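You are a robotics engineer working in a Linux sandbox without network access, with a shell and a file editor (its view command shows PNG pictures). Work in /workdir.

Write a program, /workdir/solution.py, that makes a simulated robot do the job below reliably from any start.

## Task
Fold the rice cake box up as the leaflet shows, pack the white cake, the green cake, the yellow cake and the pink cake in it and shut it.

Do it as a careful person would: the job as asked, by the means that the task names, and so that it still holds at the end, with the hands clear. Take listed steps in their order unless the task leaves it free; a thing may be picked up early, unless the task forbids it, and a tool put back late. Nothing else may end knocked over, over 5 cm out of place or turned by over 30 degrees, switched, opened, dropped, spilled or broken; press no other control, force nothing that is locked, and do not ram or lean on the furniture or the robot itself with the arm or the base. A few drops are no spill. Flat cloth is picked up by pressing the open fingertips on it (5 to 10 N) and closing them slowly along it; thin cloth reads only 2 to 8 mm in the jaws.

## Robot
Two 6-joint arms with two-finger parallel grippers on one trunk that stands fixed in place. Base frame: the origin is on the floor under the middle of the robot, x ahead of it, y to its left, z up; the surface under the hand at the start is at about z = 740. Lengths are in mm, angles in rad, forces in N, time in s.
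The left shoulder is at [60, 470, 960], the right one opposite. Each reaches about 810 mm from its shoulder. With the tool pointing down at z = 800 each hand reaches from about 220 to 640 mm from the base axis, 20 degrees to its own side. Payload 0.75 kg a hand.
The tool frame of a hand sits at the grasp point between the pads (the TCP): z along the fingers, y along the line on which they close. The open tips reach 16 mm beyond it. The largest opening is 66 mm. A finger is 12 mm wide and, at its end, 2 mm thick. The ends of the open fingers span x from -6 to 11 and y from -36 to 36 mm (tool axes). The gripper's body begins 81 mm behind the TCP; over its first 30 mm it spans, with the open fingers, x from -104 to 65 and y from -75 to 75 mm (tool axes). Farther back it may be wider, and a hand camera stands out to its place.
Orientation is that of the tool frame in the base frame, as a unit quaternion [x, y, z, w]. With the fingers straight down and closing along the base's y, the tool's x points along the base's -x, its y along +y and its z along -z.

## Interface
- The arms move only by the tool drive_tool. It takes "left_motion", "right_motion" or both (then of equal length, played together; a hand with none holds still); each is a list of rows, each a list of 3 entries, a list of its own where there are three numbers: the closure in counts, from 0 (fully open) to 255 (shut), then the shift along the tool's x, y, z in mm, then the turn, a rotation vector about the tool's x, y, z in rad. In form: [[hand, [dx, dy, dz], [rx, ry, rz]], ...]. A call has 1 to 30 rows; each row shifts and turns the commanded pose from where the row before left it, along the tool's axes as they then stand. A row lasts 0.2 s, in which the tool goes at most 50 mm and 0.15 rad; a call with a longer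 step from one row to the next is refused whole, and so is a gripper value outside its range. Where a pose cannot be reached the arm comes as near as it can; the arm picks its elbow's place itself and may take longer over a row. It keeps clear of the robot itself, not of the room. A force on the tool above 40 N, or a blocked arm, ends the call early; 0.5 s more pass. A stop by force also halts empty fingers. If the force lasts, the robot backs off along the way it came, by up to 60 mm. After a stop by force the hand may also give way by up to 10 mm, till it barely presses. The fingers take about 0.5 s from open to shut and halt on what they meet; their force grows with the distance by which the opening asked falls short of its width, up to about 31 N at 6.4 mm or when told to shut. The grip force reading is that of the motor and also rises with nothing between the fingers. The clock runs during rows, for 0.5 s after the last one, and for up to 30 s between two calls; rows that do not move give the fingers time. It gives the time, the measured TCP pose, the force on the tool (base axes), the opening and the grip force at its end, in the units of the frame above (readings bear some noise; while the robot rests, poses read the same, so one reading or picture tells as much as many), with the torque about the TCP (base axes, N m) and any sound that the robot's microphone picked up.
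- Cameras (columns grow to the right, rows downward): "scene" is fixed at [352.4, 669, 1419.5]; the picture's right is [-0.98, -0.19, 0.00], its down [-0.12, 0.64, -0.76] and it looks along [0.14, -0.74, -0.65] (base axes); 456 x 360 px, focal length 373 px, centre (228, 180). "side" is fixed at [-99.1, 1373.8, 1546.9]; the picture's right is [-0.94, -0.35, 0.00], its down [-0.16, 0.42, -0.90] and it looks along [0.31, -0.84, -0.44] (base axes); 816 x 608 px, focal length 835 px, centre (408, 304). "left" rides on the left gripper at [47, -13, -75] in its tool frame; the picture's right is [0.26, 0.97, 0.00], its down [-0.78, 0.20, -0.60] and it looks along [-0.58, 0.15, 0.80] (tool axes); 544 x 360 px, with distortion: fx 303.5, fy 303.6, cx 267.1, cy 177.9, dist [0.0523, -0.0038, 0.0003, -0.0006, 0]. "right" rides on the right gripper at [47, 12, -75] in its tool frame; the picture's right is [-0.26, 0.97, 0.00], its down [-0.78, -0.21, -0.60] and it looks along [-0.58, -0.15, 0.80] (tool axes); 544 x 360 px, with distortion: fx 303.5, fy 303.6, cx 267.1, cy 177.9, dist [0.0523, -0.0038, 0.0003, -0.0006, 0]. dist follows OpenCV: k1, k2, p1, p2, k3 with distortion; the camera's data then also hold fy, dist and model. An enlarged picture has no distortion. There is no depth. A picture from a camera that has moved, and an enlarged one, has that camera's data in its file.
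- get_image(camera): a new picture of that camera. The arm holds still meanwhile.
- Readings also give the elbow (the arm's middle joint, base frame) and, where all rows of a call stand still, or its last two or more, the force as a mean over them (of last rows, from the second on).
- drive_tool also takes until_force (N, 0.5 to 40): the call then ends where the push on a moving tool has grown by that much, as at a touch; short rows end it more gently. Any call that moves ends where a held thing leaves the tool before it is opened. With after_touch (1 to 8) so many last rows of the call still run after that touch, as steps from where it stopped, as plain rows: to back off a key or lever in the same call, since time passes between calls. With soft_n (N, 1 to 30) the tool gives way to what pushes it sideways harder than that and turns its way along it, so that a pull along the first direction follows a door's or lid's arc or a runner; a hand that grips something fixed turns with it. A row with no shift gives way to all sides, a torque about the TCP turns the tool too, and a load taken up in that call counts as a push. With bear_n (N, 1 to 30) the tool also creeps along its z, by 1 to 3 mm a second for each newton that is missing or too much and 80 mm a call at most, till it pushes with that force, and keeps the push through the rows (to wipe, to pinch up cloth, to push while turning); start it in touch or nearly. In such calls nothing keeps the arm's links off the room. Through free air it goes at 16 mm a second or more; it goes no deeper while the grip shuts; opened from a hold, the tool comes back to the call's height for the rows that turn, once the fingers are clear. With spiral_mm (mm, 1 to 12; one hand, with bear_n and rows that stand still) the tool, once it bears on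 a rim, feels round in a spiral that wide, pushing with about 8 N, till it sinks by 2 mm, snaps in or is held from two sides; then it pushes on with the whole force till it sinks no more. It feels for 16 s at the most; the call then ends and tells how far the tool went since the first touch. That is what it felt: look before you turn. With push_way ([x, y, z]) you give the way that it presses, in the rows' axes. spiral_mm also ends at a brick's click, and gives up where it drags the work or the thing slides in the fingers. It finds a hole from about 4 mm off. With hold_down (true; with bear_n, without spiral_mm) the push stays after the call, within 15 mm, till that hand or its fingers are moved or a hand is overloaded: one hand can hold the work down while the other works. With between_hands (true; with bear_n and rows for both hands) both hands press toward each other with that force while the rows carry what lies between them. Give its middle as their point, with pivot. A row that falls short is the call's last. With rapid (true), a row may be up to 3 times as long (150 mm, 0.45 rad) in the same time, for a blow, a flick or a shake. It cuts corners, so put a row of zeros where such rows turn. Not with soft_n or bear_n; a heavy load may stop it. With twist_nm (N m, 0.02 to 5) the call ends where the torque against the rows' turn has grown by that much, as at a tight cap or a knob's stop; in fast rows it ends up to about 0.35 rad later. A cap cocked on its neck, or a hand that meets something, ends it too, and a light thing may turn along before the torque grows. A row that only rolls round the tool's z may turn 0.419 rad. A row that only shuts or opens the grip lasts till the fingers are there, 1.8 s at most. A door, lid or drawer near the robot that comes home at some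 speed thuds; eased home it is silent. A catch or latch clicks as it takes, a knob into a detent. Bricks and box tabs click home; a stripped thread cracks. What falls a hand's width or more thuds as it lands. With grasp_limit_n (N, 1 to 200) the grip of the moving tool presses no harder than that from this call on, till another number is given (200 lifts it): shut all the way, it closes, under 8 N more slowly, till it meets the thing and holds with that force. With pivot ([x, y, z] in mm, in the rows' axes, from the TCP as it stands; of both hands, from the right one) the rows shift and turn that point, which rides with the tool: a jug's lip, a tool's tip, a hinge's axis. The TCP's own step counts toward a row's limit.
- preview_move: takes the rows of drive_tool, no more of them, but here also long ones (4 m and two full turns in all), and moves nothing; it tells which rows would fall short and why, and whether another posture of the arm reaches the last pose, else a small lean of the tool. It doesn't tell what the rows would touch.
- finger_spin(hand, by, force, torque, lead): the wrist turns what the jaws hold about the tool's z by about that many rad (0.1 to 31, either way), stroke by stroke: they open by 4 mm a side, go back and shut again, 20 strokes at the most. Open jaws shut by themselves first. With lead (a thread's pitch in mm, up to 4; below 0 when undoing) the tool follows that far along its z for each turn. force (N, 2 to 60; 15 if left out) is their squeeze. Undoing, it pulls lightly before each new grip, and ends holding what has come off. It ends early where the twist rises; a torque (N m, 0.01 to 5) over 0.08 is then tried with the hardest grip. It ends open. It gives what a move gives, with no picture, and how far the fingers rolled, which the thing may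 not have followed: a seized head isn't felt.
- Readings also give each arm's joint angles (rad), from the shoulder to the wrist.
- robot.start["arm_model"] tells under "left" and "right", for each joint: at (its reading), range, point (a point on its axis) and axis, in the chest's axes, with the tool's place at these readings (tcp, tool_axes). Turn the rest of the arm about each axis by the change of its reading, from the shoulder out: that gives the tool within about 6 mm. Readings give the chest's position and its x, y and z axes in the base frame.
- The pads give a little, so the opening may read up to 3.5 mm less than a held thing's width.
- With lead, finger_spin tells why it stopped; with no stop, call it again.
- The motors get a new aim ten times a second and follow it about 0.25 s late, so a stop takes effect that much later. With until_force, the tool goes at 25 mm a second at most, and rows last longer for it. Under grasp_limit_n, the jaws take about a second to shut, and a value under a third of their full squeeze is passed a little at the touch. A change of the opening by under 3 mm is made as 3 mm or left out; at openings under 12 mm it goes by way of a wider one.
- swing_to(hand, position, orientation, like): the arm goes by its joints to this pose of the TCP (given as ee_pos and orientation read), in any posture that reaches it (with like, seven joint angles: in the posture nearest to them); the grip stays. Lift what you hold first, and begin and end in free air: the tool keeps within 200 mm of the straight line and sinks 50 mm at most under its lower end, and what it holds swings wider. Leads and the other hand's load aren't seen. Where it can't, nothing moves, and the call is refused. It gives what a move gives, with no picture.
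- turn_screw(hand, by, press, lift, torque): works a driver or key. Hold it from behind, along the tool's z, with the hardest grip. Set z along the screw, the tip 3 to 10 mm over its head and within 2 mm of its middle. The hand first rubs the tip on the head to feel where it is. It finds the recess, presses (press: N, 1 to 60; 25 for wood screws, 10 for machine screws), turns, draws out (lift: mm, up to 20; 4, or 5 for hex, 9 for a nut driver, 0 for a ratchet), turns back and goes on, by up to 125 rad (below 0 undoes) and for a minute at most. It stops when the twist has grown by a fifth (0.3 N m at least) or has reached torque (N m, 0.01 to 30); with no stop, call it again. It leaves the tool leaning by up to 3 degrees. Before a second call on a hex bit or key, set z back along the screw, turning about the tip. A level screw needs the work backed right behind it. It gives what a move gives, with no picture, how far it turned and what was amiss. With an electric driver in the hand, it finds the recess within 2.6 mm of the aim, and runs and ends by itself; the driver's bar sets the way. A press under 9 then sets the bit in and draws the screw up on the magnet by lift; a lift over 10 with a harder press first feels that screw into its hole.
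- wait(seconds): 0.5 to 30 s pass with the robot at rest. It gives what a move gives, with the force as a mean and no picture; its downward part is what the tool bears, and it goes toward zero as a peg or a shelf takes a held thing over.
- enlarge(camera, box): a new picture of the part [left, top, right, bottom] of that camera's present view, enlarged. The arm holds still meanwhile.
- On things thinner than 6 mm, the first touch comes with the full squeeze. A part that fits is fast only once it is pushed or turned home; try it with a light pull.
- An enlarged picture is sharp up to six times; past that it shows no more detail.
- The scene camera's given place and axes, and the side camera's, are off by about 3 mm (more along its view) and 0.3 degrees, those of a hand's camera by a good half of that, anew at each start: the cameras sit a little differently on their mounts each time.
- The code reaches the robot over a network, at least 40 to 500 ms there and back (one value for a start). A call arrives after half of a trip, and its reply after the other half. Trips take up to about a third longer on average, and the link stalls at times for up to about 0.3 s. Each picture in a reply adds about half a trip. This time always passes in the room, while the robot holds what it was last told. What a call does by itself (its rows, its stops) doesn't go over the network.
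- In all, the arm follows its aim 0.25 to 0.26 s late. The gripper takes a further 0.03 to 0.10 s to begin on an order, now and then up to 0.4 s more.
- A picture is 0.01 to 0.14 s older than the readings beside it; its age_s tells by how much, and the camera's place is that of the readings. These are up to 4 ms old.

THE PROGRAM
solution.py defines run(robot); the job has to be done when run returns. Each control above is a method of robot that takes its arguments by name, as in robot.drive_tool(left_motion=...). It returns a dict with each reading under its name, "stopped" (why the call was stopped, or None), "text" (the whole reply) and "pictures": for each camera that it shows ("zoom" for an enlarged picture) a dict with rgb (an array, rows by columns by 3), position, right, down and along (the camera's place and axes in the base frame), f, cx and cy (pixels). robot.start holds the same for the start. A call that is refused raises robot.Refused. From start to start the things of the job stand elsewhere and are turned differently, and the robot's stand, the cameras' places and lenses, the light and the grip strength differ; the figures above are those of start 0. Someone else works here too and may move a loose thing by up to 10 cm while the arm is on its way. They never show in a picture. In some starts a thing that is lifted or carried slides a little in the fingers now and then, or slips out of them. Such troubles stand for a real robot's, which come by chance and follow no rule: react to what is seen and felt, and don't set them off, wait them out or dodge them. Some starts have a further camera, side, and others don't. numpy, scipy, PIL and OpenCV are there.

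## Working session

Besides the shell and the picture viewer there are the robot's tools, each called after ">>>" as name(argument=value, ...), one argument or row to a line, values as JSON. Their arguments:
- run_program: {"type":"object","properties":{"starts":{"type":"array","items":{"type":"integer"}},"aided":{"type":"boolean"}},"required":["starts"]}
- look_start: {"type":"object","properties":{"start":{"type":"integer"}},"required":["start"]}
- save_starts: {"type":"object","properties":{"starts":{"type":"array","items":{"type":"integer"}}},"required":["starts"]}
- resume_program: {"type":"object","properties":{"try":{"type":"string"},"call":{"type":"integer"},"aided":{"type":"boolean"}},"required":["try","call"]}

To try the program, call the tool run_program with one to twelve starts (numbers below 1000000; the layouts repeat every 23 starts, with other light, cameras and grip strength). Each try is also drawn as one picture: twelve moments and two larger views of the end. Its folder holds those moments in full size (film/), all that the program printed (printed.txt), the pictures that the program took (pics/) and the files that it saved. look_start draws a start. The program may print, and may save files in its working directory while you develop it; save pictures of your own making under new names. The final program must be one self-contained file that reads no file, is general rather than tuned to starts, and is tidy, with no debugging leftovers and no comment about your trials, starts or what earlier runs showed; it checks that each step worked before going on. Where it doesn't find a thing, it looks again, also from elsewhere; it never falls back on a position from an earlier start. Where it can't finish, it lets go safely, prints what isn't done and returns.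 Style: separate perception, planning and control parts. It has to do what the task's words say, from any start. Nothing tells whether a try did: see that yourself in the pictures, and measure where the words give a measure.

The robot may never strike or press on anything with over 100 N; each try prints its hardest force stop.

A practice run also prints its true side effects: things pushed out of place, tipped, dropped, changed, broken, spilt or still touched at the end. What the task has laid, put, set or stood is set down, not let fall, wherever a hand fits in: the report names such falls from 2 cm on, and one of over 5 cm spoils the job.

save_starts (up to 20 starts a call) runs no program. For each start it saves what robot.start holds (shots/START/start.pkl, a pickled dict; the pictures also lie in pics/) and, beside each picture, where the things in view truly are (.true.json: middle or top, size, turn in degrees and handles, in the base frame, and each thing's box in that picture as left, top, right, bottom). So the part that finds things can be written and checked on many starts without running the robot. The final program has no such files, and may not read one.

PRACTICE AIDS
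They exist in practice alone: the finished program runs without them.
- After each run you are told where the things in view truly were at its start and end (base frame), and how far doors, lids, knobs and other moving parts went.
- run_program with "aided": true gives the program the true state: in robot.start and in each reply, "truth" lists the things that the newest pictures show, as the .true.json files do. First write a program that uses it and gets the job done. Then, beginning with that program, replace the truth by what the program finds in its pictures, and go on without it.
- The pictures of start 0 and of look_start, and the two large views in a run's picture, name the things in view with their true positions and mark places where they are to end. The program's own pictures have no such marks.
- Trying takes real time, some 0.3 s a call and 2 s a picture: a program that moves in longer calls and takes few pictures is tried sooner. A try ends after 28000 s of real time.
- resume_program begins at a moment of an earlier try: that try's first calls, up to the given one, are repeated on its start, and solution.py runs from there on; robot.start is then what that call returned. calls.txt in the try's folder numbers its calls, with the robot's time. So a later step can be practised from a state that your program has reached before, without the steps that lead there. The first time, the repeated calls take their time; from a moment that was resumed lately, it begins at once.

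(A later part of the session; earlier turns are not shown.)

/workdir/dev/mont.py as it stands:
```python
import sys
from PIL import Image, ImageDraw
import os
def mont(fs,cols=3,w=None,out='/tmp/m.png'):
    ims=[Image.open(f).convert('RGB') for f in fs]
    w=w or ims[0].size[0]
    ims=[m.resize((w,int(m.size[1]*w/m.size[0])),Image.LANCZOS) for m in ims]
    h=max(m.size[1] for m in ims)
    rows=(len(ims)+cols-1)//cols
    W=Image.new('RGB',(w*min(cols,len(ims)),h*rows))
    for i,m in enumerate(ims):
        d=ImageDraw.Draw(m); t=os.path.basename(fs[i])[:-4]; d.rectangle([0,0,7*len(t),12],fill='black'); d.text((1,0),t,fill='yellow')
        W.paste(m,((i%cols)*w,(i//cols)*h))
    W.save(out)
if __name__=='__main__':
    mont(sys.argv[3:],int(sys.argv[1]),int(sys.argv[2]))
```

```bash
cd /workdir; sed -n '/===== 16/,$p' runs/088_start64/log.txt | cut -c1-220 | head -120; grep -n "cake" runs/088_start64/log.txt | head -12
```

```text
623 ===== 16 raising the flap t=987 cpu=97
623 reach Straddle m=22 l+1+1
626 look lr 240/306 [340 218 50] err[6.0 -2.0 -0.0] L=2(-1)
631 seated -0 d=21 lift=57 HOOK A/B [262 1.0 3.4] [316 0.3 0.9] gap 53.8 F [-4.9 1.3 23.8] q [3, 42, 87, 0, 56, -37]
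637 fold 75 -3:54/6/25 6:53/6/20 15:51/6/17 24:49/5/21 26:48/5/21 26:48/5/18
641 look lr 229/313,229/314,200/312 [334 212 50] err[5.0 -2.0 0.0] Fl=28(27)
641 reach Straddle m=22 l+1+1
644 look lr 231/328 [334 212 50] err[5.0 -2.0 0.0]
647 seated 28 d=25 lift=56 A/B [257 0.9 3.5] [322 0.0 0.8] gap 65.1 F [-5.7 3.3 28.1] q [4, 41, 89, 0, 55, -36]
654 fold 75 -3:64/7/29 6:61/4/23 15:58/6/19 24:53/7/16 26:52/6/23 26:52/6/20 26:52/6/20
658 look lr 228/312,226/312 [334 212 50] err[5.0 -2.0 -0.0] Fl=36(36)
658 reach Straddle m=22 l+1+1
661 look lr 228/317 [334 212 50] err[5.0 -2.0 0.0]
664 seated 36 d=28 lift=57 A/B [251 2.0 4.0] [317 -0.2 4.9] gap 65.9 F [-2.8 -2.5 34] q [6, 39, 91, -4, 52, -33]
671 fold 141 0:65/7/33 9:61/8/25 18:54/4/19 26:45/0/21 26=34/0/21 26=24/4/19 26=20/1/20
675 look lr 220/288,206/298,206/300 [334 212 50] err[5.0 -2.0 -0.0] Fl=74(75)
675 ===== 17 creasing the back wall t=1068 cpu=101
675 route [334 212 50] -> [334 170 74] 5 1s
675 reach Slide m=22 l-1+1
678 look lr 208/288 [334 212 50] err[5.0 -2.0 -0.0]
681 gripped l A/B [-73 11.3 27.3] [-82 11.3 26.9] gap 8.5 F [-0.7 1.4 4.5] q [57, 26, 112, -5, 45, 20] 33.1
687 look lr 133/199 [336 166 73] err[6.0 -2.0 0.0]
687 reach TipBack m=22 l-1+1
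690 look lr 134/192 [336 166 73] err[6.0 -2.0 0.0] wR=93
693 gripped l A/B [-73 8.4 27.9] [-82 8.3 27.9] gap 8.4 F [-1.6 -0.8 5.3] q [57, 35, 95, -2, 53, 42] 33.0
699 look lr 142/174,140/172,132/175 [336 166 73] err[5.0 -2.0 0.0] B=33(32)
699 ===== 18 packing the white cake t=1102 cpu=105
702 look lr 270/442 [336 166 74] err[5.0 -2.0 1.0] Fl=71(75) wL=93(93) wR=93(89)
703   >> right hand out of reach, approached as far as the arm can: row 22 (row 22: the arm would meet the robot's body; short by 6.0 mm and 0.052 rad)
704   >> right hand out of reach, approached as far as the arm can: row 2 (row 2: the arm would meet the robot's body; short by 11.0 mm and 0.122 rad)
705   >> right hand out of reach, approached as far as the arm can: row 2 (row 2: the arm would meet the robot's body; short by 11.0 mm and 0.122 rad)
706 cake white 1 140 none true [313.0, -112.0, 767.0] -12.0 t0
707   >> right hand out of reach, approached as far as the arm can: row 3 (row 3: the arm would meet the robot's body; short by 6.0 mm and 0.07 rad)
713 cake white 4 330 317 -125 y-15 f12 s0.86 err 4 -13 0 y-3 t0
718 cake white 1 40 318 -118 y78 f12 s0.85 err 5 -6 0 y0 t0
721 gripped l A/B [-18.7 -0.6 12.6] [17.3 -0.4 12.5] gap 36.0 F [-6.1 7.9 1.8] q [61, 59, 52, 21, 53, -51] 0.0
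727 look lr 324/477 [335 164 73] err[4.0 -4.0 0.0] Fl=72(75)
728   >> right hand out of reach, approached as far as the arm can: row 21 (row 21: the arm would meet the robot's body; short by 10.0 mm and 0.105 rad)
729   >> right hand out of reach, approached as far as the arm can: row 2 (row 2: the arm would meet the robot's body; short by 9.0 mm and 0.07 rad)
730   >> right hand out of reach, approached as far as the arm can: row 2 (row 2: the arm would meet the robot's body; short by 9.0 mm and 0.087 rad)
731 cake white 1 140 none true [345.0, -53.0, 767.0] -10.0 t0
732   >> right hand out of reach, approached as far as the arm can: row 4 (row 4: the arm would meet the robot's body; short by 5.0 mm and 0.052 rad)
733   >> right hand out of reach, approached as far as the arm can: row 4 (row 4: the arm would meet the robot's body; short by 7.0 mm and 0.07 rad)
739 cake white 4 330 349 -65 y-12 f12 s0.82 err 4 -12 0 y-2 t0
743 cake white 1 40 352 -56 y-6 f12 s0.85 err 7 -3 0 y4 t0
746 gripped l A/B [1.3 -25.3 11.7] [1.4 22.9 11.6] gap 48.2 F [-0.7 0.6 0.6] q [67, 58, 53, -22, 63, 71] 4.5
750 look lr 189/300 [336 164 73] err[5.0 -4.0 0.0]
757 look lr 224/346 [336 164 73] err[5.0 -4.0 0.0]
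759 cake white 2 40 none true [309.0, 210.0, 758.0] 71.0 t0
762 look lr 342/486 [336 164 73] err[5.0 -4.0 0.0] B=30(32) wR=89(89)
763   >> right hand out of reach, approached as far as the arm can: row 20 (row 20: the arm would meet the robot's body; short by 3.0 mm and 0.035 rad)
764   >> right hand out of reach, approached as far as the arm can: row 2 (row 2: the arm would meet the robot's body; short by 7.0 mm and 0.07 rad)
765   >> right hand out of reach, approached as far as the arm can: row 2 (row 2: the arm would meet the robot's body; short by 6.0 mm and 0.07 rad)
766 cake white 1 140 none true [309.0, 210.0, 758.0] 71.0 t0
771 cake white 4 330 315 205 y-18 f3 s0.88 err 6 -5 0 y1 t0
771 ===== 19 packing the green cake t=1232 cpu=110
773 look lr 144/280 [335 164 73] err[4.0 -4.0 0.0]
777 cake green 1 140 411 -148 y-3 f12 s0.95 err 3 -19 0 y1 t0
780 cake green 1 40 411 -140 y-3 f12 s0.56 err 3 -11 0 y1 t0
783 gripped r A/B [-26.7 -3.0 12.6] [23.1 -3.1 12.5] gap 49.8 F [-3.3 -4.8 0.1] q [50, 57, 57, -16, 91, 144] 4.2
788 look lr 164/330 [335 164 73] err[4.0 -4.0 0.0]
795 look lr 193/384 [331 163 72] err[4.0 -4.0 -0.0]
797 cake green 2 40 290 139 y-15 f3 s0.73 err 6 -5 0 y1 t0
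797 ===== 20 packing the yellow cake t=1282 cpu=111
799 look lr 210/388 [332 163 72] err[5.0 -4.0 0.0]
801 cake yellow 1 140 287 -51 y18 f12 s0.71 err 15 -15 -10 y25 t90
802   >> right hand out of reach, approached as far as the arm can: row 24 (row 24: the arm would meet the robot's body; short by 11.0 mm and 0.122 rad)
803   >> right hand out of reach, approached as far as the arm can: row 2 (row 2: the arm would meet the robot's body; short by 10.0 mm and 0.087 rad)
804   >> right hand out of reach, approached as far as the arm can: row 2 (row 2: the arm would meet the robot's body; short by 9.0 mm and 0.087 rad)
807 cake yellow 1 40 281 -59 y-9 f12 s0.53 err 9 -23 -10 y-2 t90
810 gripped l A/B [-17.4 -3.6 14.5] [17.6 -3.7 14.6] gap 35.0 F [-4.8 6.3 1.1] q [63, 47, 75, 15, 46, -46] 0.2
816 look lr 139/221 [332 163 72] err[5.0 -4.0 -0.0]
818 cake yellow 1 140 291 -51 y18 f12 s0.72 err 15 -15 -10 y-13 t90
819   >> right hand out of reach, approached as far as the arm can: row 23 (row 23: the arm would meet the robot's body; short by 10.0 mm and 0.122 rad)
820   >> right hand out of reach, approached as far as the arm can: row 2 (row 2: the arm would meet the robot's body; short by 11.0 mm and 0.105 rad)
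821   >> right hand out of reach, approached as far as the arm can: row 2 (row 2: the arm would meet the robot's body; short by 12.0 mm and 0.122 rad)
824 cake yellow 1 40 288 -57 y-12 f12 s0.56 err 12 -21 -10 y-43 t90
827 gripped l A/B [-15.7 -0.8 13.4] [16.9 -0.9 13.3] gap 32.6 F [-5.8 7.2 2.4] q [62, 47, 73, 16, 48, -50] 7.5
833 look lr 140/228 [332 163 72] err[5.0 -4.0 -0.0]
835 cake yellow 1 140 297 -54 y9 f12 s0.72 err 12 -16 -10 y-12 t90
836   >> right hand out of reach, approached as far as the arm can: row 22 (row 22: the arm would meet the robot's body; short by 6.0 mm and 0.052 rad)
837   >> right hand out of reach, approached as far as the arm can: row 2 (row 2: the arm would meet the robot's body; short by 9.0 mm and 0.105 rad)
838   >> right hand out of reach, approached as far as the arm can: row 2 (row 2: the arm would meet the robot's body; short by 10.0 mm and 0.122 rad)
841 cake yellow 1 40 292 -59 y69 f12 s0.52 err 7 -21 -10 y-42 t90
844 gripped l A/B [-15.0 -3.3 13.8] [18.0 -3.4 14.0] gap 33.0 F [-1.5 2.0 1.2] q [61, 50, 69, 19, 52, -61] 7.5
850 look lr 137/229 [332 163 72] err[5.0 -4.0 -0.0]
852 cake yellow 1 140 304 -56 y-3 f12 s0.74 err 11 -14 -10 y-19 t90
853   >> right hand out of reach, approached as far as the arm can: row 23 (row 23: the arm would meet the robot's body; short by 10.0 mm and 0.122 rad)
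854   >> right hand out of reach, approached as far as the arm can: row 2 (row 2: the arm would meet the robot's body; short by 7.0 mm and 0.07 rad)
855   >> right hand out of reach, approached as far as the arm can: row 2 (row 2: the arm would meet the robot's body; short by 5.0 mm and 0.052 rad)
858 cake yellow 1 40 none true [293.0, -42.0, 777.0] 106.0 t90
861 gripped l A/B [-16.9 -3.4 12.7] [18.0 -3.5 13.0] gap 34.9 F [-3.5 5.2 1.6] q [62, 47, 73, 14, 45, -40] 0.2
867 look lr 137/222 [332 163 72] err[5.0 -4.0 -0.0]
869 cake yellow 1 140 310 -57 y6 f12 s0.78 err 11 -16 -10 y-5 t90
870   >> right hand out of reach, approached as far as the arm can: row 23 (row 23: the arm would meet the robot's body; short by 5.0 mm and 0.052 rad)
871   >> right hand out of reach, approached as far as the arm can: row 2 (row 2: the arm would meet the robot's body; short by 10.0 mm and 0.087 rad)
872   >> right hand out of reach, approached as far as the arm can: row 2 (row 2: the arm would meet the robot's body; short by 10.0 mm and 0.087 rad)
875 cake yellow 1 40 306 -62 y69 f12 s0.50 err 7 -21 -10 y-32 t90
878 gripped l A/B [-14.5 -2.3 12.3] [18.5 -2.3 12.3] gap 33.0 F [-7.5 7.2 1.4] q [60, 52, 64, 18, 55, -61] 3.4
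884 look lr 138/224 [332 163 72] err[5.0 -4.0 -0.0] L=2(-1)
886 cake yellow 1 140 317 -58 y6 f12 s0.74 err 11 -14 -10 y0 t90
887   >> right hand out of reach, approached as far as the arm can: row 23 (row 23: the arm would meet the robot's body; short by 4.0 mm and 0.035 rad)
888   >> right hand out of reach, approached as far as the arm can: row 2 (row 2: the arm would meet the robot's body; short by 5.0 mm and 0.052 rad)
889   >> right hand out of reach, approached as far as the arm can: row 2 (row 2: the arm would meet the robot's body; short by 5.0 mm and 0.052 rad)
892 cake yellow 1 40 none true [306.0, -44.0, 777.0] 96.0 t90
895 gripped l A/B [-18.9 -3.1 13.4] [16.0 -3.1 13.5] gap 34.9 F [-2.1 4.8 1.9] q [62, 48, 72, 10, 44, -28] 0.4
901 look lr 136/227 [332 163 72] err[5.0 -4.0 -0.0]
903 cake yellow 1 140 320 -57 y6 f12 s0.77 err 10 -14 -10 y4 t90
904   >> right hand out of reach, approached as far as the arm can: row 24 (row 24: the arm would meet the robot's body; short by 9.0 mm and 0.105 rad)
905   >> right hand out of reach, approached as far as the arm can: row 2 (row 2: the arm would meet the robot's body; short by 7.0 mm and 0.07 rad)
906   >> right hand out of reach, approached as far as the arm can: row 2 (row 2: the arm would meet the robot's body; short by 7.0 mm and 0.07 rad)
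909 cake yellow 1 40 318 -61 y66 f12 s0.51 err 8 -18 -10 y-26 t90
912 gripped l A/B [-17.2 -1.6 13.4] [18.8 -1.6 13.5] gap 36.0 F [-2.0 2.4 0.7] q [58, 53, 61, 18, 58, -64] 0.0
914 GIVEN UP the yellow cake does not get into the box
16:42 cake yellow 12 450 335 -23 y69 f12 s0.91 err 63 13 -10 y-16 t90
17:42 cake green 12 450 415 -135 y-3 f12 s0.91 err 7 -6 0 y1 t0
18:49 cake white 2 200 320 -134 y-9 f12 s0.86 err 7 -22 0 y3 t0
19:49 cake green 2 200 411 -150 y3 f12 s0.90 err 3 -21 0 y7 t0
20:49 cake yellow 2 200 275 -56 y12 f12 s0.53 err 3 -20 -10 y17 t90
21:49 cake pink 2 200 425 -59 y-3 f12 s0.93 err 1 -25 0 y5 t0
247:699 ===== 18 packing the white cake t=1102 cpu=105
252:706 cake white 1 140 none true [313.0, -112.0, 767.0] -12.0 t0
254:713 cake white 4 330 317 -125 y-15 f12 s0.86 err 4 -13 0 y-3 t0
255:718 cake white 1 40 318 -118 y78 f12 s0.85 err 5 -6 0 y0 t0
261:731 cake white 1 140 none true [345.0, -53.0, 767.0] -10.0 t0
264:739 cake white 4 330 349 -65 y-12 f12 s0.82 err 4 -12 0 y-2 t0
```

View /workdir/runs/088_start64/film.png

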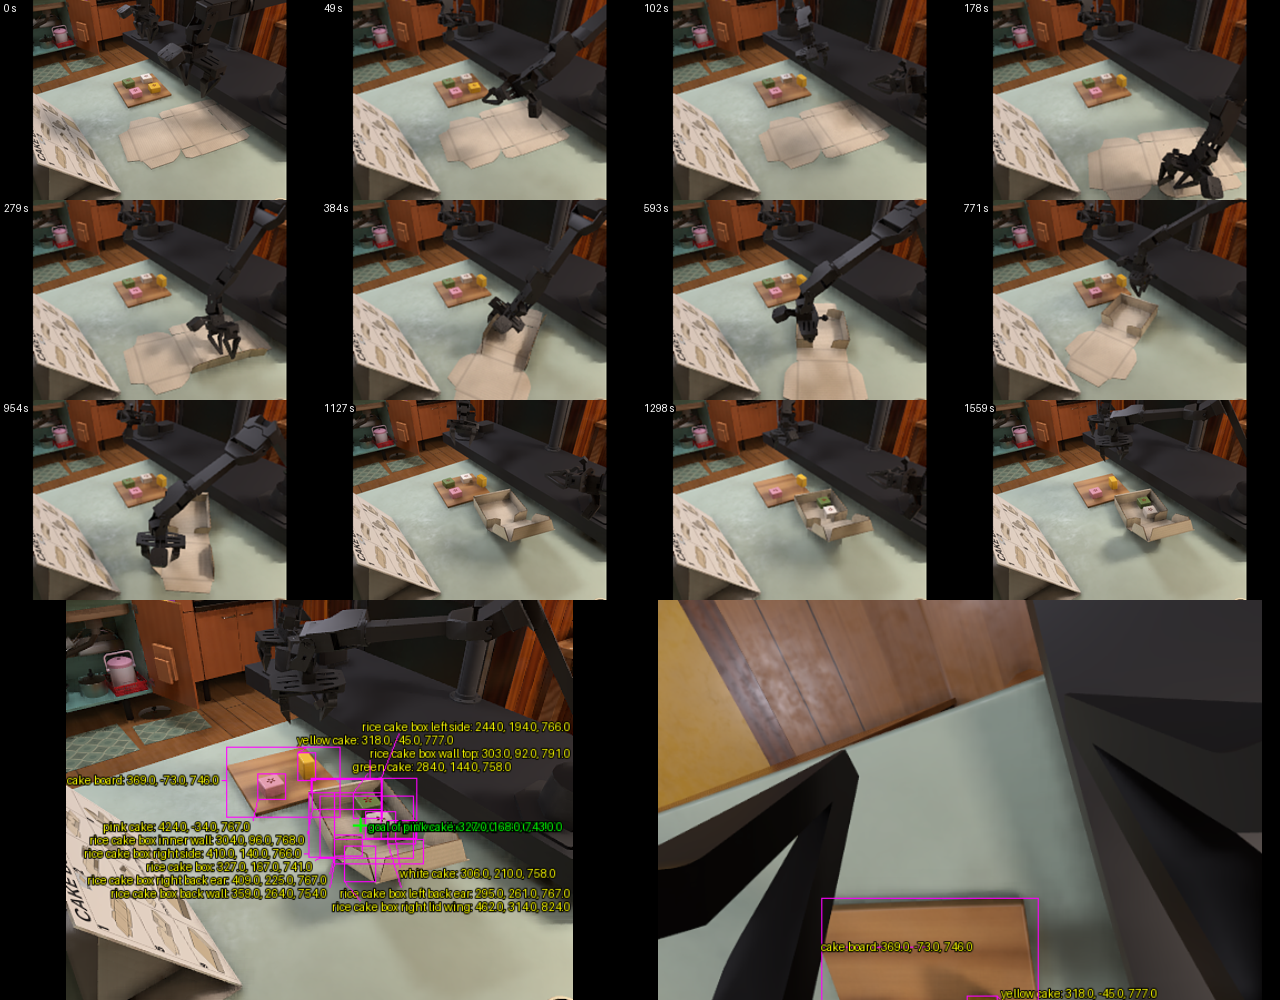

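```bash
cd /workdir; sed -n 1,16p runs/088_start64/log.txt | cut -c1-200; head -50 runs/088_start64/calls.txt | cut -c1-150; ls runs/088_start64/pics | head -40; cat runs/088_start64/printed.txt | head -20
```

```text
0 ===== 0 finding the blank t=0 cpu=0
0 look SCSI 459/518 [308 277 -14.1]
4 look lSC 400/466 [310 276 -14.0] err[2.0 -4.0 -0.0]
5   >> left hand out of reach, approached as far as the arm can: row 17 (row 17: the arm would meet the robot's body; short by 8.0 mm and 0.07 rad)
6   >> left hand out of reach, approached as far as the arm can: row 2 (row 2: the arm would meet the robot's body; short by 10.0 mm and 0.087 rad)
7   >> left hand out of reach, approached as far as the arm can: row 2 (row 2: the arm would meet the robot's body; short by 10.0 mm and 0.087 rad)
9 look lSC 282/316 [311 276 -14.0] err[3.0 -4.0 -0.0]
12 look lSC 362/396 [312 277 -14.0] err[4.0 -3.0 -0.0]
16 look lSC 350/414 [312 276 -14.0] err[4.0 -4.0 0.0]
20 look lSC 345/394 [312 276 -14.0] err[4.0 -4.0 0.0]
23 look rSC 411/476 [313 276 -13.9] err[5.0 -4.0 0.0]
28 look rSC 252/414 [313 276 -13.9] err[5.0 -4.0 0.0]
32 look rSC 374/398 [314 277 -13.8] err[6.0 -3.0 0.0]
37 look rSC 252/384 [314 277 -13.8] err[6.0 -3.0 0.0]
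41 look rSC 312/316 [314 277 -13.9] err[6.0 -3.0 0.0]
42 cake yellow 12 450 335 -23 y69 f12 s0.91 err 63 13 -10 y-16 t90
1 6.1 s drive_tool
2 12.3 s drive_tool
3 12.4 s get_image
4 12.5 s enlarge
5 17.0 s drive_tool
6 18.0 s drive_tool
7 19.0 s drive_tool
8 19.1 s get_image
9 19.1 s enlarge
10 22.9 s drive_tool
11 22.9 s get_image
12 23.0 s enlarge
13 29.9 s drive_tool
14 36.0 s drive_tool
15 36.1 s get_image
16 36.2 s enlarge
17 43.1 s drive_tool
18 48.9 s drive_tool
19 49.0 s get_image
20 49.1 s enlarge
21 52.1 s drive_tool
22 52.2 s get_image
23 52.3 s enlarge
24 59.2 s drive_tool
25 65.8 s drive_tool
26 67.7 s drive_tool
27 67.8 s get_image
28 67.9 s enlarge
29 74.9 s drive_tool
30 78.6 s drive_tool
31 78.6 s get_image
32 78.7 s enlarge
33 86.0 s drive_tool
34 92.6 s drive_tool
35 95.1 s drive_tool
36 95.1 s get_image
37 95.2 s enlarge
38 102.3 s drive_tool
39 106.9 s drive_tool
40 107.0 s get_image
41 107.1 s enlarge
42 111.0 s drive_tool
43 119.5 s drive_tool
44 123.5 s drive_tool
45 123.5 s get_image
46 130.2 s drive_tool
47 136.9 s drive_tool
48 139.1 s drive_tool
49 139.1 s get_image
50 143.9 s drive_tool
000_left.json
000_left.png
000_right.json
000_right.png
000_scene.json
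000_scene.png
000_side.json
000_side.png
005_left.json
005_left.png
006_zoom.json
006_zoom.png
011_left.json
011_left.png
012_zoom.json
012_zoom.png
014_left.json
014_left.png
015_zoom.json
015_zoom.png
021_left.json
021_left.png
022_zoom.json
022_zoom.png
027_left.json
027_left.png
028_zoom.json
028_zoom.png
030_right.json
030_right.png
031_zoom.json
031_zoom.png
037_right.json
037_right.png
038_zoom.json
038_zoom.png
042_right.json
042_right.png
043_zoom.json
043_zoom.png
GIVEN UP at 20 the yellow cake does not get into the box
```

```bash
cd /workdir/runs/088_start64; python3 /workdir/dev/mont.py 3 440 v0020_scene.jpg v0023_scene.jpg v0028_scene.jpg v0032_scene.jpg v0037_scene.jpg v0041_scene.jpg v0027_right.jpg v0031_right.jpg v0036_right.jpg; ls v00[0-4]*
```

```text
v0000_scene.jpg
v0000_side.jpg
v0003_left.jpg
v0004_scene.jpg
v0008_left.jpg
v0009_scene.jpg
v0011_left.jpg
v0012_scene.jpg
v0015_left.jpg
v0016_scene.jpg
v0019_left.jpg
v0020_scene.jpg
v0022_right.jpg
v0023_scene.jpg
v0027_right.jpg
v0028_scene.jpg
v0031_right.jpg
v0032_scene.jpg
v0036_right.jpg
v0037_scene.jpg
v0040_right.jpg
v0041_scene.jpg
```

View /tmp/m.png

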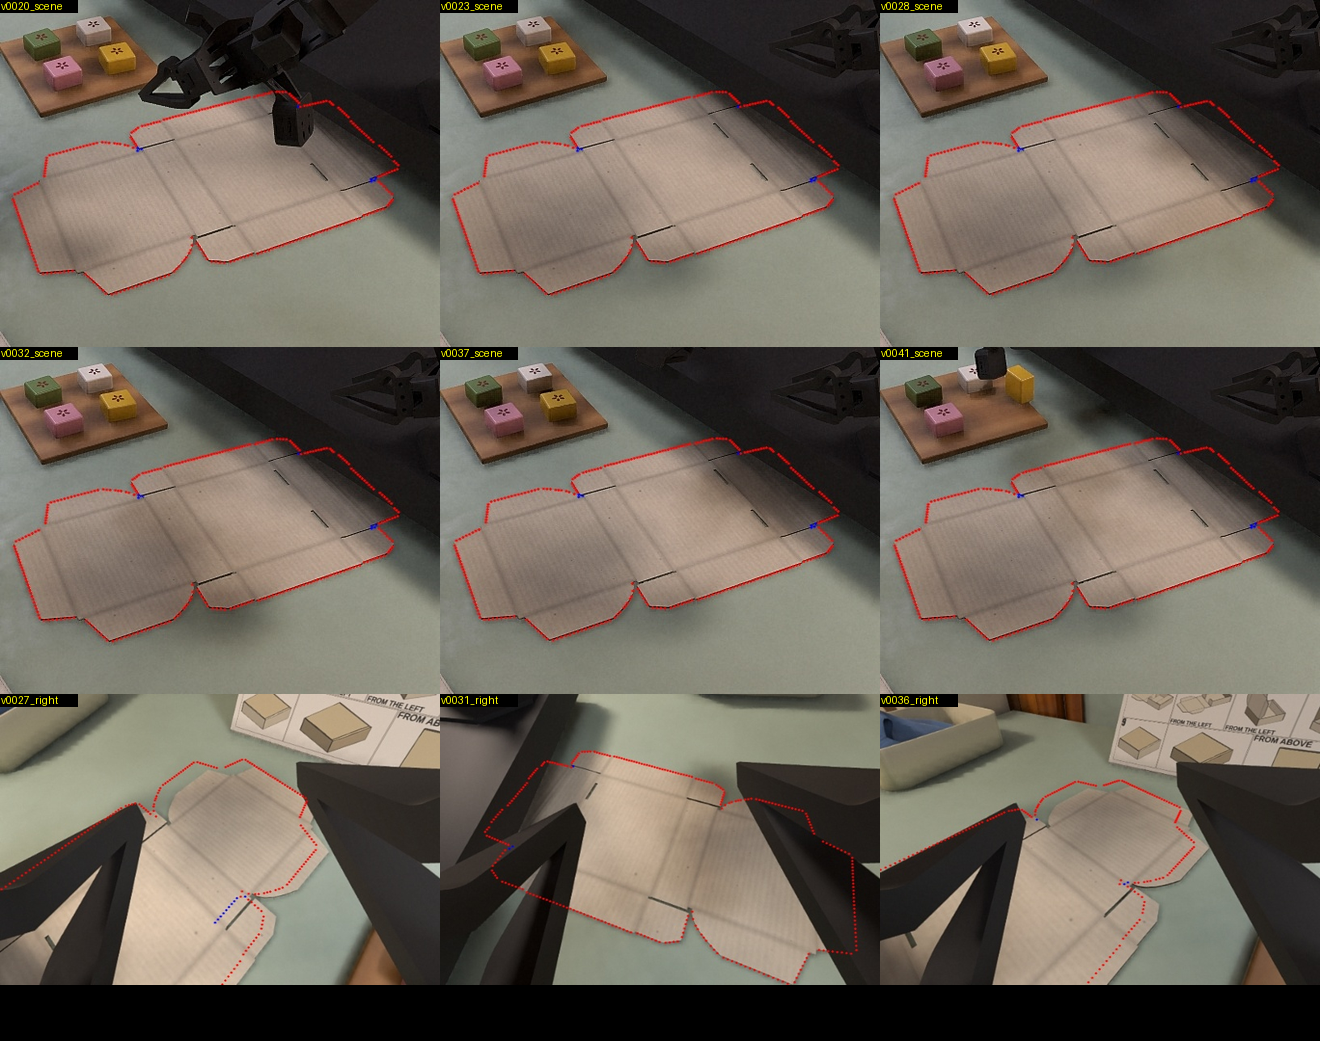

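```bash
cd /workdir; cat src/p2_perception.py
```

```text
# ======================================================================================
# Perception
# ======================================================================================

LIT = 3.9
Fit = namedtuple("Fit", "state covariance agree seen")
Match = namedtuple("Match", "panel local normal target reach noise weight")


class Cake(namedtuple("Cake", "x y yaw floor score")):
    @property
    def frame(self):
        return frame(turn(UP, self.yaw), (self.x, self.y, self.floor))


class Picture:
    """A camera picture as redness, blueness and brightness, all on a log scale."""

    def __init__(self, name, data, q=None):
        self.name, self.q = name, q
        self.focal = vec(data["f"], data.get("fy", data["f"]))
        self.centre = vec(data["cx"], data["cy"]) - 0.5
        self.distortion = data.get("dist", np.zeros(5))
        R = np.column_stack([data["right"], data["down"], data["along"]])
        self.nominal = self.pose = frame(Rotation.from_matrix(R).as_matrix(), data["position"])
        rgb = cv2.GaussianBlur(data["rgb"].astype("f4"), (0, 0), 0.7) + 12
        self.colour = np.log(np.dstack([rgb[..., 0] / rgb[..., 1], rgb[..., 2] / rgb[..., 1], rgb.mean(axis=2)]))
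        self.size = vec(*rgb.shape[1::-1])

    @property
    def eye(self):
        return self.pose[:3, 3]

    def project(self, points):
        """Pixels of the points; those behind or far beside the lens land outside the picture."""
        p = (points - self.eye) @ self.pose[:3, :3]
        depth = np.maximum(p[..., 2], 1e-3)
        x, y = np.clip(p[..., 0] / depth, -3, 3), np.clip(p[..., 1] / depth, -3, 3)
        r2 = np.minimum(x * x + y * y, 4)
        k1, k2, p1, p2, _ = self.distortion
        gain = 1 + k1 * r2 + k2 * r2 * r2
        return self.centre + self.focal * np.stack([x * gain + 2 * p1 * x * y + p2 * (r2 + 2 * x * x),
                                                    y * gain + p1 * (r2 + 2 * y * y) + 2 * p2 * x * y], axis=-1)

    def covers(self, pixels, border=4):
        return np.all((pixels > border) & (pixels < self.size - 1 - border), axis=-1)

    def shadow(self, points, z):
        """Where the rays through the points meet the level z."""
        rays = points - self.eye
        return (self.eye + rays * ((z - self.eye[2]) / np.minimum(rays[:, 2], -1e-3))[:, None])[:, :2]

    def from_above(self, image, centre, half, step, z):
        """The image laid onto the level z, on a grid of 2 * half + 1 cells indexed by x and y."""
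        x, y = np.meshgrid(*(c + step * np.arange(-half, half + 1) for c in centre[:2]), indexing="ij")
        return sample(image, self.project(np.dstack([x, y, np.full(x.shape, z)])))


def sample(image, pixels):
    """The image at a two-dimensional array of pixels, zero outside it."""
    return cv2.remap(image.astype("f4", copy=False), pixels.astype("f4"), None, cv2.INTER_LINEAR)


def block(start, size=6):
    return slice(start, start + size)


class Tracker:
    """Kalman filter over the box's pose, its hinge angles and the errors of the cameras and arms.

    It is fed with the box's edges as the pictures show them. Each arm has errors in its joint
    readings, its camera mount and its foot, and a small one that changes with the posture.
    """

    BOX, ANGLES = block(0), block(6, 14)
    FIXED = {"scene": block(20), "side": block(26)}
    OFFSET, MOUNT, FOOT, LOCAL = ({"left": block(32 + i), "right": block(56 + i)} for i in (0, 6, 12, 18))
    LOCAL_SPREAD = vec(1.2, 1.2, 1.2, 0.005, 0.005, 0.005)

    def __init__(self, arms):
        self.arms, self.postures, self.fast = arms, {}, set()
        self.state, spread = np.zeros(80), np.full(80, 0.002)
        spread[self.BOX] = 30, 30, 0.2, 0.001, 0.001, 0.2
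        for part in self.FIXED.values():
            spread[part] = 3, 3, 4, 0.005, 0.005, 0.005
        for hand in HANDS:
            spread[self.OFFSET[hand]] = 0.02, 0.015, 0.02, 0.05, 0.04, 0.05
            spread[self.MOUNT[hand]] = 1.3, 1.3, 1.3, 0.003, 0.003, 0.003
            spread[self.FOOT[hand]] = 2, 2, 2, 0.004, 0.004, 0.002
            spread[self.LOCAL[hand]] = self.LOCAL_SPREAD
        self.covariance = np.diag(spread ** 2)

    @property
    def box(self):
        x = self.state
        return frame(rotation([x[3], x[4], 0]) @ rotation([0, 0, x[5]]), x[:3] + TABLE * UP)

    @property
    def angles(self):
        return dict(zip(HINGES, np.degrees(self.state[self.ANGLES])))

    @property
    def frames(self):
        return panel_frames(self.box, self.angles)

    def assume(self, index, value, spread):
        self.covariance[index, :] = self.covariance[:, index] = 0
        self.state[index], self.covariance[index, index] = value, spread ** 2

    def assume_place(self, place, mm, degrees):
        self.assume(0, place[0], mm)
        self.assume(1, place[1], mm)
        self.assume(5, np.radians(place[2]), np.radians(degrees))

    def assume_angle(self, name, angle, spread):
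        self.assume(self.ANGLES.start + HINGES.index(name), np.radians(angle), np.radians(spread))

    def make_fast(self, guess):
        """Takes these hinges to stay as they are from now on."""
        for name, (angle, spread) in guess.items():
            self.assume_angle(name, angle, spread / 3)
        self.fast = set(guess)

    def loosen(self, mm, degrees):
        """Allows for the box having shifted and turned, and for its raised panels having given a little."""
        spread = np.zeros(len(self.state))
        spread[[0, 1, 5]] = mm, mm, np.radians(degrees)
        spread[self.ANGLES] = np.radians([1.5 * (abs(a) > 2 and name not in self.fast) for name, a in self.angles.items()])
        self.covariance += np.diag(spread ** 2)

    def note_posture(self, hand, q):
        """Forgets the arm's posture-bound error as far as the posture has changed."""
        moved = np.linalg.norm((q - self.postures.get(hand, q)) * vec(1.5, 1.5, 1.5, 0.7, 0.7, 0.7))
        kept, part = np.exp(-moved / 0.7), self.LOCAL[hand]
        self.state[part] *= kept
        self.covariance[part, :] *= kept
        self.covariance[:, part] *= kept
        self.covariance[part, part] += np.diag(self.LOCAL_SPREAD ** 2 * (1 - kept ** 2))
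        self.postures[hand] = q

    def foot(self, hand):
        x = self.state[self.FOOT[hand]]
        return frame(np.eye(3), x[:3]) @ about(rotation(x[3:]), self.arms[hand].shoulder)

    def tool(self, hand, q):
        """Where the tool truly is at these joint readings."""
        offset, local = self.state[self.OFFSET[hand]], self.state[self.LOCAL[hand]]
        return self.foot(hand) @ self.arms[hand].forward(q + offset) @ nudge(local)

    def readings(self, hand, tool, bend):
        """The joint readings at which the tool truly is there, or as near as it can come."""
        arm = self.arms[hand]
        T = inverse(self.foot(hand)) @ tool @ inverse(nudge(self.state[self.LOCAL[hand]]))
        q = wrap(arm.solve(T[:3, 3], T[:3, :3], bend)[0] - self.state[self.OFFSET[hand]])
        return np.clip(q, arm.limits[:, 0] + 0.02, arm.limits[:, 1] - 0.02)

    def place(self, picture):
        """Corrects the picture's camera pose; gives the camera's twist for each state entry."""
        moves, name = np.zeros((len(self.state), 6)), picture.name
        if name in self.FIXED:
            lens = self.FIXED[name]
            picture.pose = picture.nominal @ nudge(self.state[lens])
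        else:
            arm, lens, tool = self.arms[name], self.MOUNT[name], self.tool(name, picture.q)
            picture.pose = tool @ inverse(arm.forward(picture.q)) @ picture.nominal @ nudge(self.state[lens])
            _, points, directions = arm.chain(picture.q + self.state[self.OFFSET[name]])
            moves[self.OFFSET[name]] = np.hstack([np.cross(points, directions), directions])
            moves[self.FOOT[name]] = twists(np.eye(3), arm.shoulder)
            moves[self.LOCAL[name]] = twists(tool[:3, :3], tool[:3, 3])
        moves[lens] = twists(picture.pose[:3, :3], picture.eye)
        return moves

    def jacobian(self, picture, frames, panel, points, normal):
        """The points' pixels, and how far each state entry moves them along the normals."""
        moves = -self.place(picture)
        moves[self.BOX] = twists(np.eye(3), frames[0, :3, 3])
        for row, (T, name) in enumerate(zip(frames[1:], HINGES), self.ANGLES.start):
            axis = T[:3, :3] @ PANELS[name].axis
            moves[row] = np.r_[np.cross(apply(T, PANELS[name].pivot), axis), axis]
        pixels = picture.project(points)
        slope = np.stack([dot(picture.project(points + 0.1 * d) - pixels, normal) / 0.1 for d in np.eye(3)], axis=1)
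        J = np.hstack([slope, np.cross(points, slope)]) @ moves.T
        J[:, self.ANGLES] *= MOVED_BY[panel]
        return pixels, J

    def match(self, picture, frames, limit):
        """Looks for each expected edge across itself; gives the finds and how many could be seen."""
        self.place(picture)
        edges = silhouette(picture.eye, frames)
        pixels = picture.project(edges.point)
        tangent = picture.project(edges.point + edges.along) - pixels
        scale = picture.focal[0] / np.maximum((edges.point - picture.eye) @ picture.pose[:3, 2], 1)
        usable = picture.covers(pixels) & (np.linalg.norm(tangent, axis=1) > 0.25 * scale)
        if usable.sum() < 5:
            return None, 0
        edges = Silhouette(*(a[usable] for a in edges))
        pixels, tangent, scale = pixels[usable], unit(tangent[usable]), scale[usable]
        normal = tangent[:, ::-1] * vec(-1, 1)
        normal *= np.sign(dot(normal, picture.project(edges.point + edges.across) - pixels))[:, None]
        J = self.jacobian(picture, frames, edges.panel, edges.point, normal)[1]
        reach = np.clip(3 * np.sqrt(dot(J @ self.covariance, J)) + 1.5, 2.5, limit)
        offset, strength, lit = strongest_edges(picture, pixels, tangent, normal, reach, edges.on_table)
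        noise = np.hypot(0.5, np.where(edges.on_table, 0.3, 1.2) * scale)
        weight = np.where(edges.on_table, 1, 0.5 if limit < 15 else 0.1)
        found = (edges.panel, edges.local, normal, pixels + normal * offset[:, None], reach, noise, weight)
        return Match(*(a[strength > 1] for a in found)), float(weight[lit].sum())

    def fit(self, pictures, rounds=7):
        """The update that these pictures would give; the filter itself is left as it was."""
        prior, prior_weight = self.state.copy(), np.linalg.inv(self.covariance)
        for limit in np.maximum(2.5, 50 * 0.55 ** np.arange(rounds)):
            frames = self.frames
            matches, seen = zip(*(self.match(picture, frames, limit) for picture in pictures))
            for iteration in range(3):
                weight, pull, agree = prior_weight.copy(), prior_weight @ (self.state - prior), 0.0
                frames = self.frames
                for picture, m in zip(pictures, matches):
                    if m is None or len(m.panel) < 5:
                        continue
                    points = apply_each(frames[m.panel], m.local)
                    pixels, J = self.jacobian(picture, frames, m.panel, points, m.normal)
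                    miss = dot(pixels - m.target, m.normal)
                    spread = np.maximum(m.noise, m.reach / 4 * 0.65 ** iteration)
                    trust = 0.5 * m.weight / (1 + (miss / spread) ** 2) ** 2 / spread ** 2
                    weight += (J.T * trust) @ J
                    pull += (J.T * trust) @ miss
                    agree += m.weight[np.abs(miss) < 1.5 * m.noise].sum()
                self.state = self.state - np.linalg.solve(weight, pull)
        covariance = np.linalg.inv(weight)
        state, self.state = self.state, prior
        return Fit(state, (covariance + covariance.T) / 2, agree, sum(seen))

    def update(self, pictures, guesses=({},)):
        """Takes in the pictures if the box is where it is expected.

        Each guess maps hinges to an angle and its spread; the one that fits best is taken.
        """
        state, covariance = self.state, self.covariance

        def fitted(guess, moved=None):
            self.state, self.covariance = state.copy(), covariance.copy()
            if moved:
                self.assume_place((*moved.state[:2], np.degrees(moved.state[5])), 3, 1.5)
            for name, (angle, spread) in guess.items():
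                self.assume_angle(name, angle, spread)
            return self.fit(pictures)

        def merit(fit):
            return fit.agree - 0.4 * fit.seen

        best = max(map(fitted, guesses), key=merit)
        if np.linalg.norm((best.state - state)[[0, 1, 5]] * (1, 1, 150)) > 9:
            best = max(best, *(fitted(guess, best) for guess in guesses), key=merit)
        good = best.agree >= max(25, 0.45 * best.seen)
        self.state, self.covariance = best[:2] if good else (state, covariance)
        for picture in pictures:
            self.place(picture)
        return good


def strongest_edges(picture, pixels, tangent, normal, reach, on_table):
    """Offset and strength of the best edge along each normal, and whether the place is lit.

    Card is redder than the table; against other card only its brightness differs.
    """
    width = 3 if reach.max() > 6 else 2
    offsets = np.arange(-np.ceil(reach.max()) - width, np.ceil(reach.max()) + width + 0.1)
    lines = pixels[:, None] + normal[:, None] * offsets[None, :, None]
    profile = sum(sample(picture.colour, lines + tangent[:, None] * side) for side in (-2, 0, 2)) / 3
    sums = np.cumsum(np.pad(profile, ((0, 0), (1, 0), (0, 0))), axis=1)
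    at = np.arange(width, len(offsets) - width)
    offsets = offsets[at]
    inner, outer = (sums[:, at] - sums[:, at - width]) / width, (sums[:, at + width + 1] - sums[:, at + 1]) / width
    lit = (inner[..., 2] > LIT) & (outer[..., 2] > LIT) & picture.covers(lines[:, at], width)
    step = inner - outer
    strength = lit * np.where(on_table[:, None], step[..., 0] / 0.05, np.abs(step[..., 2]) / 0.08)
    nearness = (1 - 0.35 * np.abs(offsets) / reach[:, None]) * (np.abs(offsets) <= reach[:, None])
    best, rows = np.argmax(np.minimum(strength, 3 + 0.1 * strength) * nearness, axis=1), np.arange(len(pixels))
    for _ in range(3):
        best = np.clip(best, 1, len(offsets) - 2)
        before, here, after = (strength[rows, best + i] for i in (-1, 0, 1))
        peak = offsets[best] + np.clip(0.5 * (after - before) / np.maximum(2 * here - before - after, 1e-6), -1, 1)
        best = best + np.argmax([before, here + 1e-6, after], axis=0) - 1
    return peak, here, lit[:, len(offsets) // 2]


def search_box(pictures, angles, centre, reach, headings, step=4.0):
    """The place within reach of centre where the box's outline best fits the pictures."""
    size, cells = int(350 / step), int(reach / step)
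    slopes = []
    for picture in pictures:
        colour = picture.from_above(picture.colour, centre, size + cells, step, TABLE)
        lit = ndimage.binary_erosion(colour[..., 2] > LIT, iterations=2)
        slope = -np.dstack(np.gradient(cv2.GaussianBlur(colour[..., 0], (0, 0), 0.8))) * lit[..., None]
        slope /= np.maximum(np.linalg.norm(slope, axis=2, keepdims=True), 0.03)
        slopes.append(cv2.GaussianBlur(slope.astype("f4"), (0, 0), 0.8))
    finds = []
    for heading in headings:
        frames, score = panel_frames(on_table(*centre[:2], heading), angles), 0
        for picture, slope in zip(pictures, slopes):
            edges = silhouette(picture.eye, frames)
            at, ahead, out = (picture.shadow(edges.point + d, TABLE) for d in (0, edges.along, edges.across))
            normal = unit(ahead - at)[:, ::-1] * vec(-1, 1)
            normal *= np.sign(dot(normal, out - at))[:, None]
            cell = np.round((at - centre[:2]) / step).astype(int) + size
            keep = edges.on_table & np.all((cell >= 0) & (cell <= 2 * size), axis=1)
            template = np.zeros((2 * size + 1, 2 * size + 1, 2), "f4")
            np.add.at(template, tuple(cell[keep].T), normal[keep])
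            score = score + cv2.matchTemplate(slope, template, cv2.TM_CCORR)
        cell = vec(*np.unravel_index(score.argmax(), score.shape))
        finds.append((score.max(), *(centre[:2] + (cell - cells) * step), heading))
    return vec(*max(finds)[1:])


def table_colour(picture, frames):
    """The colour of the table round the box, or None where too little of it shows."""
    edges = silhouette(picture.eye, frames)
    pixels = picture.project((edges.point + 15 * edges.across)[edges.on_table])
    pixels = pixels[picture.covers(pixels)].astype(int)
    colours = picture.colour[pixels[:, 1], pixels[:, 0]]
    colours = colours[colours[:, 2] > LIT + 0.4]
    return np.median(colours, axis=0) if len(colours) >= 50 else None


def bare_table(picture, table):
    """The pixels that show the table."""
    red, blue, light = np.moveaxis(cv2.GaussianBlur(picture.colour, (0, 0), 1.0) - table, 2, 0)
    mask = ((np.abs(red) < 0.04) & (np.abs(blue) < 0.055) & (light > -0.6) & (light < 0.3)).astype("u1")
    mask = cv2.morphologyEx(mask, cv2.MORPH_OPEN, np.ones((5, 5), "u1"))
    return cv2.morphologyEx(mask, cv2.MORPH_CLOSE, np.ones((3, 3), "u1"))


def cake_evidence(picture, table, name):
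    """+1 where a pixel has the colour of the cake's top, -1 where it has not, 0 where it is too dark to tell."""
    red, blue, _ = np.moveaxis(picture.colour - table, 2, 0)
    member = {
        "white": (blue > 0.02) & (red > 0.0) & (red < 0.17) & (red < 0.06 + 2 * blue),
        "green": (blue < -0.075) & (red < 0.07),
        "yellow": (red > 0.075) & (blue < -0.04 - 1.3 * red),
        "pink": (red > 0.18) & (blue > 0.05) & (red < 0.25 + 2.2 * blue),
    }[name]
    lit = picture.colour[..., 2] > (LIT + 0.4 if name == "white" else LIT)
    return np.where(member, 1.0, -1.0) * lit


def cake_template(picture, centre, yaw, top, step, size):
    """A cake as the camera sees it at the level of its top: +1 on the top, -1 round the whole cake.

    The flower and the sides, which take on the colour of what lies about, count for nothing.
    """
    radius, flower = 4.0, 12.0

    def depth_within(levels):
        corners = np.array(list(itertools.product((-0.5, 0.5), (-0.5, 0.5), levels)))
        corners = corners * (vec(*CAKE_SIZE) - 2 * radius) - radius / 2 * UP
        points = picture.shadow(corners @ turn(UP, yaw).T + vec(*centre[:2], top), top)
        hull = cv2.convexHull(np.round(((points - centre[:2]) / step + size)[:, ::-1] * 16).clip(-1e5, 1e5).astype("i4"))
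        outside = cv2.fillConvexPoly(np.ones((2 * size + 1, 2 * size + 1), "u1"), hull, 0, shift=4)
        return radius - (cv2.distanceTransform(outside, cv2.DIST_L2, 5) + 0.5 * outside) * step

    from_middle = np.hypot(*(np.indices((2 * size + 1, 2 * size + 1)) - size)) * step
    within, depth = (depth_within([0]) > 0) & (from_middle > flower), depth_within([-1.2, 0])
    around = (depth <= 0) & (depth > -10)
    return (within / max(within.sum(), 1) - around / max(around.sum(), 1)).astype("f4") / 2


def search_cake(views, name, centre, floor, reach, step, yaws):
    """The cake's best place near centre in views of (picture, table colour); its score is 1 at most."""
    size, cells, top = int(80 / step), int(reach / step), floor + CAKE_SIZE[2]
    maps = [picture.from_above(cake_evidence(picture, table, name), centre, size + cells, step, top)
            for picture, table in views]
    finds = []
    for yaw in yaws:
        scores = np.array([
            cv2.matchTemplate(evidence, cake_template(picture, centre, yaw, top, step, size), cv2.TM_CCORR)
            for (picture, _), evidence in zip(views, maps)])
        cell = np.unravel_index(scores.sum(axis=0).argmax(), scores.shape[1:])
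        each = scores[:, cell[0], cell[1]]
        finds.append((each.sum(), Cake(*(centre[:2] + (vec(*cell) - cells) * step), yaw, floor, each.max())))
    return max(finds)[1]


class Room:
    """The obstacles on the table: whatever no picture shows to be clear, and the robot's stand."""

    CORNER, CELL, SHAPE = vec(0, -700, TABLE), 10.0, (95, 140, 40)
    EDGE = 210.0

    def __init__(self):
        self.cells = self.CORNER + self.CELL * np.moveaxis(np.indices(self.SHAPE, "f4"), 0, -1)
        self.heights = np.zeros(self.SHAPE[:2])
        self.measure([])

    def carve(self, views, frames, cakes):
        """Finds the height of every place from views of (picture, table colour) of the flat blank."""
        levels = self.cells[:, :, ::2]
        clear = np.zeros(levels.shape[:3], bool)
        for picture, table in views:
            pixels = picture.project(levels).reshape(len(levels), -1, 2)
            clear |= (sample(bare_table(picture, table), pixels) > 0.9).reshape(clear.shape)
        heights = np.where(clear.any(axis=2), clear.argmax(axis=2), levels.shape[2]) * 2 * self.CELL
        ground = self.cells[:, :, 0]
        from_blank = apply(inverse(frames[0]), ground.reshape(-1, 3))
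        blank = sum(in_polygon(panel.outline, from_blank) for panel in PANELS.values()).reshape(heights.shape)
        heights[ndimage.binary_dilation(blank) | (ground[..., 0] < self.EDGE)] = 0
        heights *= ndimage.binary_opening(heights > 0, np.ones((3, 3)))
        board = np.linalg.norm(ground[..., :2] - np.mean([cake[:2] for cake in cakes], axis=0), axis=2) < 185
        self.heights = np.where(board, np.minimum(heights, BOARD_THICKNESS + 8), heights)
        self.measure(cakes)

    def measure(self, cakes, points=np.zeros((0, 3))):
        """Works out the distance from every cell to the nearest obstacle, these cakes and points included."""
        solid = self.cells[..., 2] < TABLE + self.heights[..., None]
        solid[tuple(np.clip(np.round((points - self.CORNER) / self.CELL), 0, vec(*self.SHAPE) - 1).astype(int).T)] = True
        solid |= np.all((self.cells >= STAND_LOW - 4) & (self.cells <= STAND_HIGH), axis=-1)
        for cake in cakes:
            near = np.linalg.norm(self.cells[..., :2] - cake[:2], axis=-1) < 32
            solid |= near & (self.cells[..., 2] < cake.floor + CAKE_SIZE[2])
        self.distance = ndimage.distance_transform_edt(~solid, sampling=self.CELL).astype("f4")

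    def clearance(self, points):
        cells = np.moveaxis((points - self.CORNER) / self.CELL, -1, 0)
        return ndimage.map_coordinates(self.distance, cells, order=1, mode="nearest") - 2

    def raised(self, x, y):
        return self.heights[tuple(np.round((vec(x, y) - self.CORNER[:2]) / self.CELL).astype(int))] > 0


class Eyes:
    """Takes pictures and finds the box and the cakes in them."""

    def __init__(self, link, tracker):
        self.link, self.tracker = link, tracker
        start = link.reading["pictures"]
        self.fixed = {name: Picture(name, start[name]) for name in Tracker.FIXED if name in start}
        self.mounts = {hand: inverse(tracker.arms[hand].forward(link.joints(hand))) @ Picture(hand, start[hand]).pose
                       for hand in HANDS}
        self.table = {}

    def picture(self, name, centre=None, half=300.0):
        """A new picture; a fixed camera's is enlarged round centre, if that is given."""
        if name in self.fixed and centre is not None:
            whole = self.fixed[name]
            depth = max((centre - whole.eye) @ whole.pose[:3, 2], 1)
            extent = whole.size * min(0.5, whole.focal[0] * half / depth / whole.size[0])
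            middle = np.clip(whole.project(centre), extent, whole.size - extent)
            box = [int(round(v)) for v in (*(middle - extent), *(middle + extent))]
            picture = Picture(name, self.link.call("enlarge", camera=name, box=box)["pictures"]["zoom"])
        else:
            picture = Picture(name, self.link.call("get_image", camera=name)["pictures"][name])
        if name in HANDS:
            picture.q = self.link.joints(name)
            self.tracker.note_posture(name, picture.q)
        self.tracker.place(picture)
        return picture

    def pictures(self, names, half=300.0):
        centre = edge_points(self.tracker.frames).mean(axis=0)
        return [self.picture(name, centre, half) for name in names]

    def track(self, pictures, guesses=({},)):
        """Follows the box into these pictures; tells whether it was found."""
        if not self.tracker.update(pictures, guesses):
            return False
        for picture in pictures:
            colour = table_colour(picture, self.tracker.frames)
            if colour is not None:
                self.table.setdefault(picture.name, []).append(colour)
        return True

    def search(self, pictures, centre, reach, headings, guesses=({},)):
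        """Finds the box anew; tells whether it was found."""
        before = place_of(self.tracker.box)
        angles = {**self.tracker.angles, **{name: angle for name, (angle, _) in guesses[0].items()}}
        self.tracker.assume_place(search_box(pictures, angles, centre, reach, headings), 6, 2)
        found = self.track(pictures, guesses)
        if not found:
            self.tracker.assume_place(before, 10, 4)
        return found

    def views(self, pictures):
        """The pictures whose camera's table colour is known, each with that colour."""
        for picture in pictures:
            self.tracker.place(picture)
        return [(p, np.median(self.table[p.name], axis=0)) for p in pictures if p.name in self.table]

    def find_cake(self, name, pictures, centre, reach, floor_at):
        """The cake within reach of centre, or None; floor_at(x, y) tells what it would lie on."""
        views, centre = self.views(pictures), vec(*centre[:2])
        cake = search_cake(views, name, centre, floor_at(*centre), reach, 3.0, (0, 30, 60))
        for reach, step, yaws in ((24, 2.0, np.arange(-45, 45, 9)), (6, 1.0, np.arange(-9, 10, 3))):
            cake = search_cake(views, name, vec(*cake[:2]), floor_at(*cake[:2]), reach, step, cake.yaw + yaws)
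        return cake if cake.score > 0.5 else None
```

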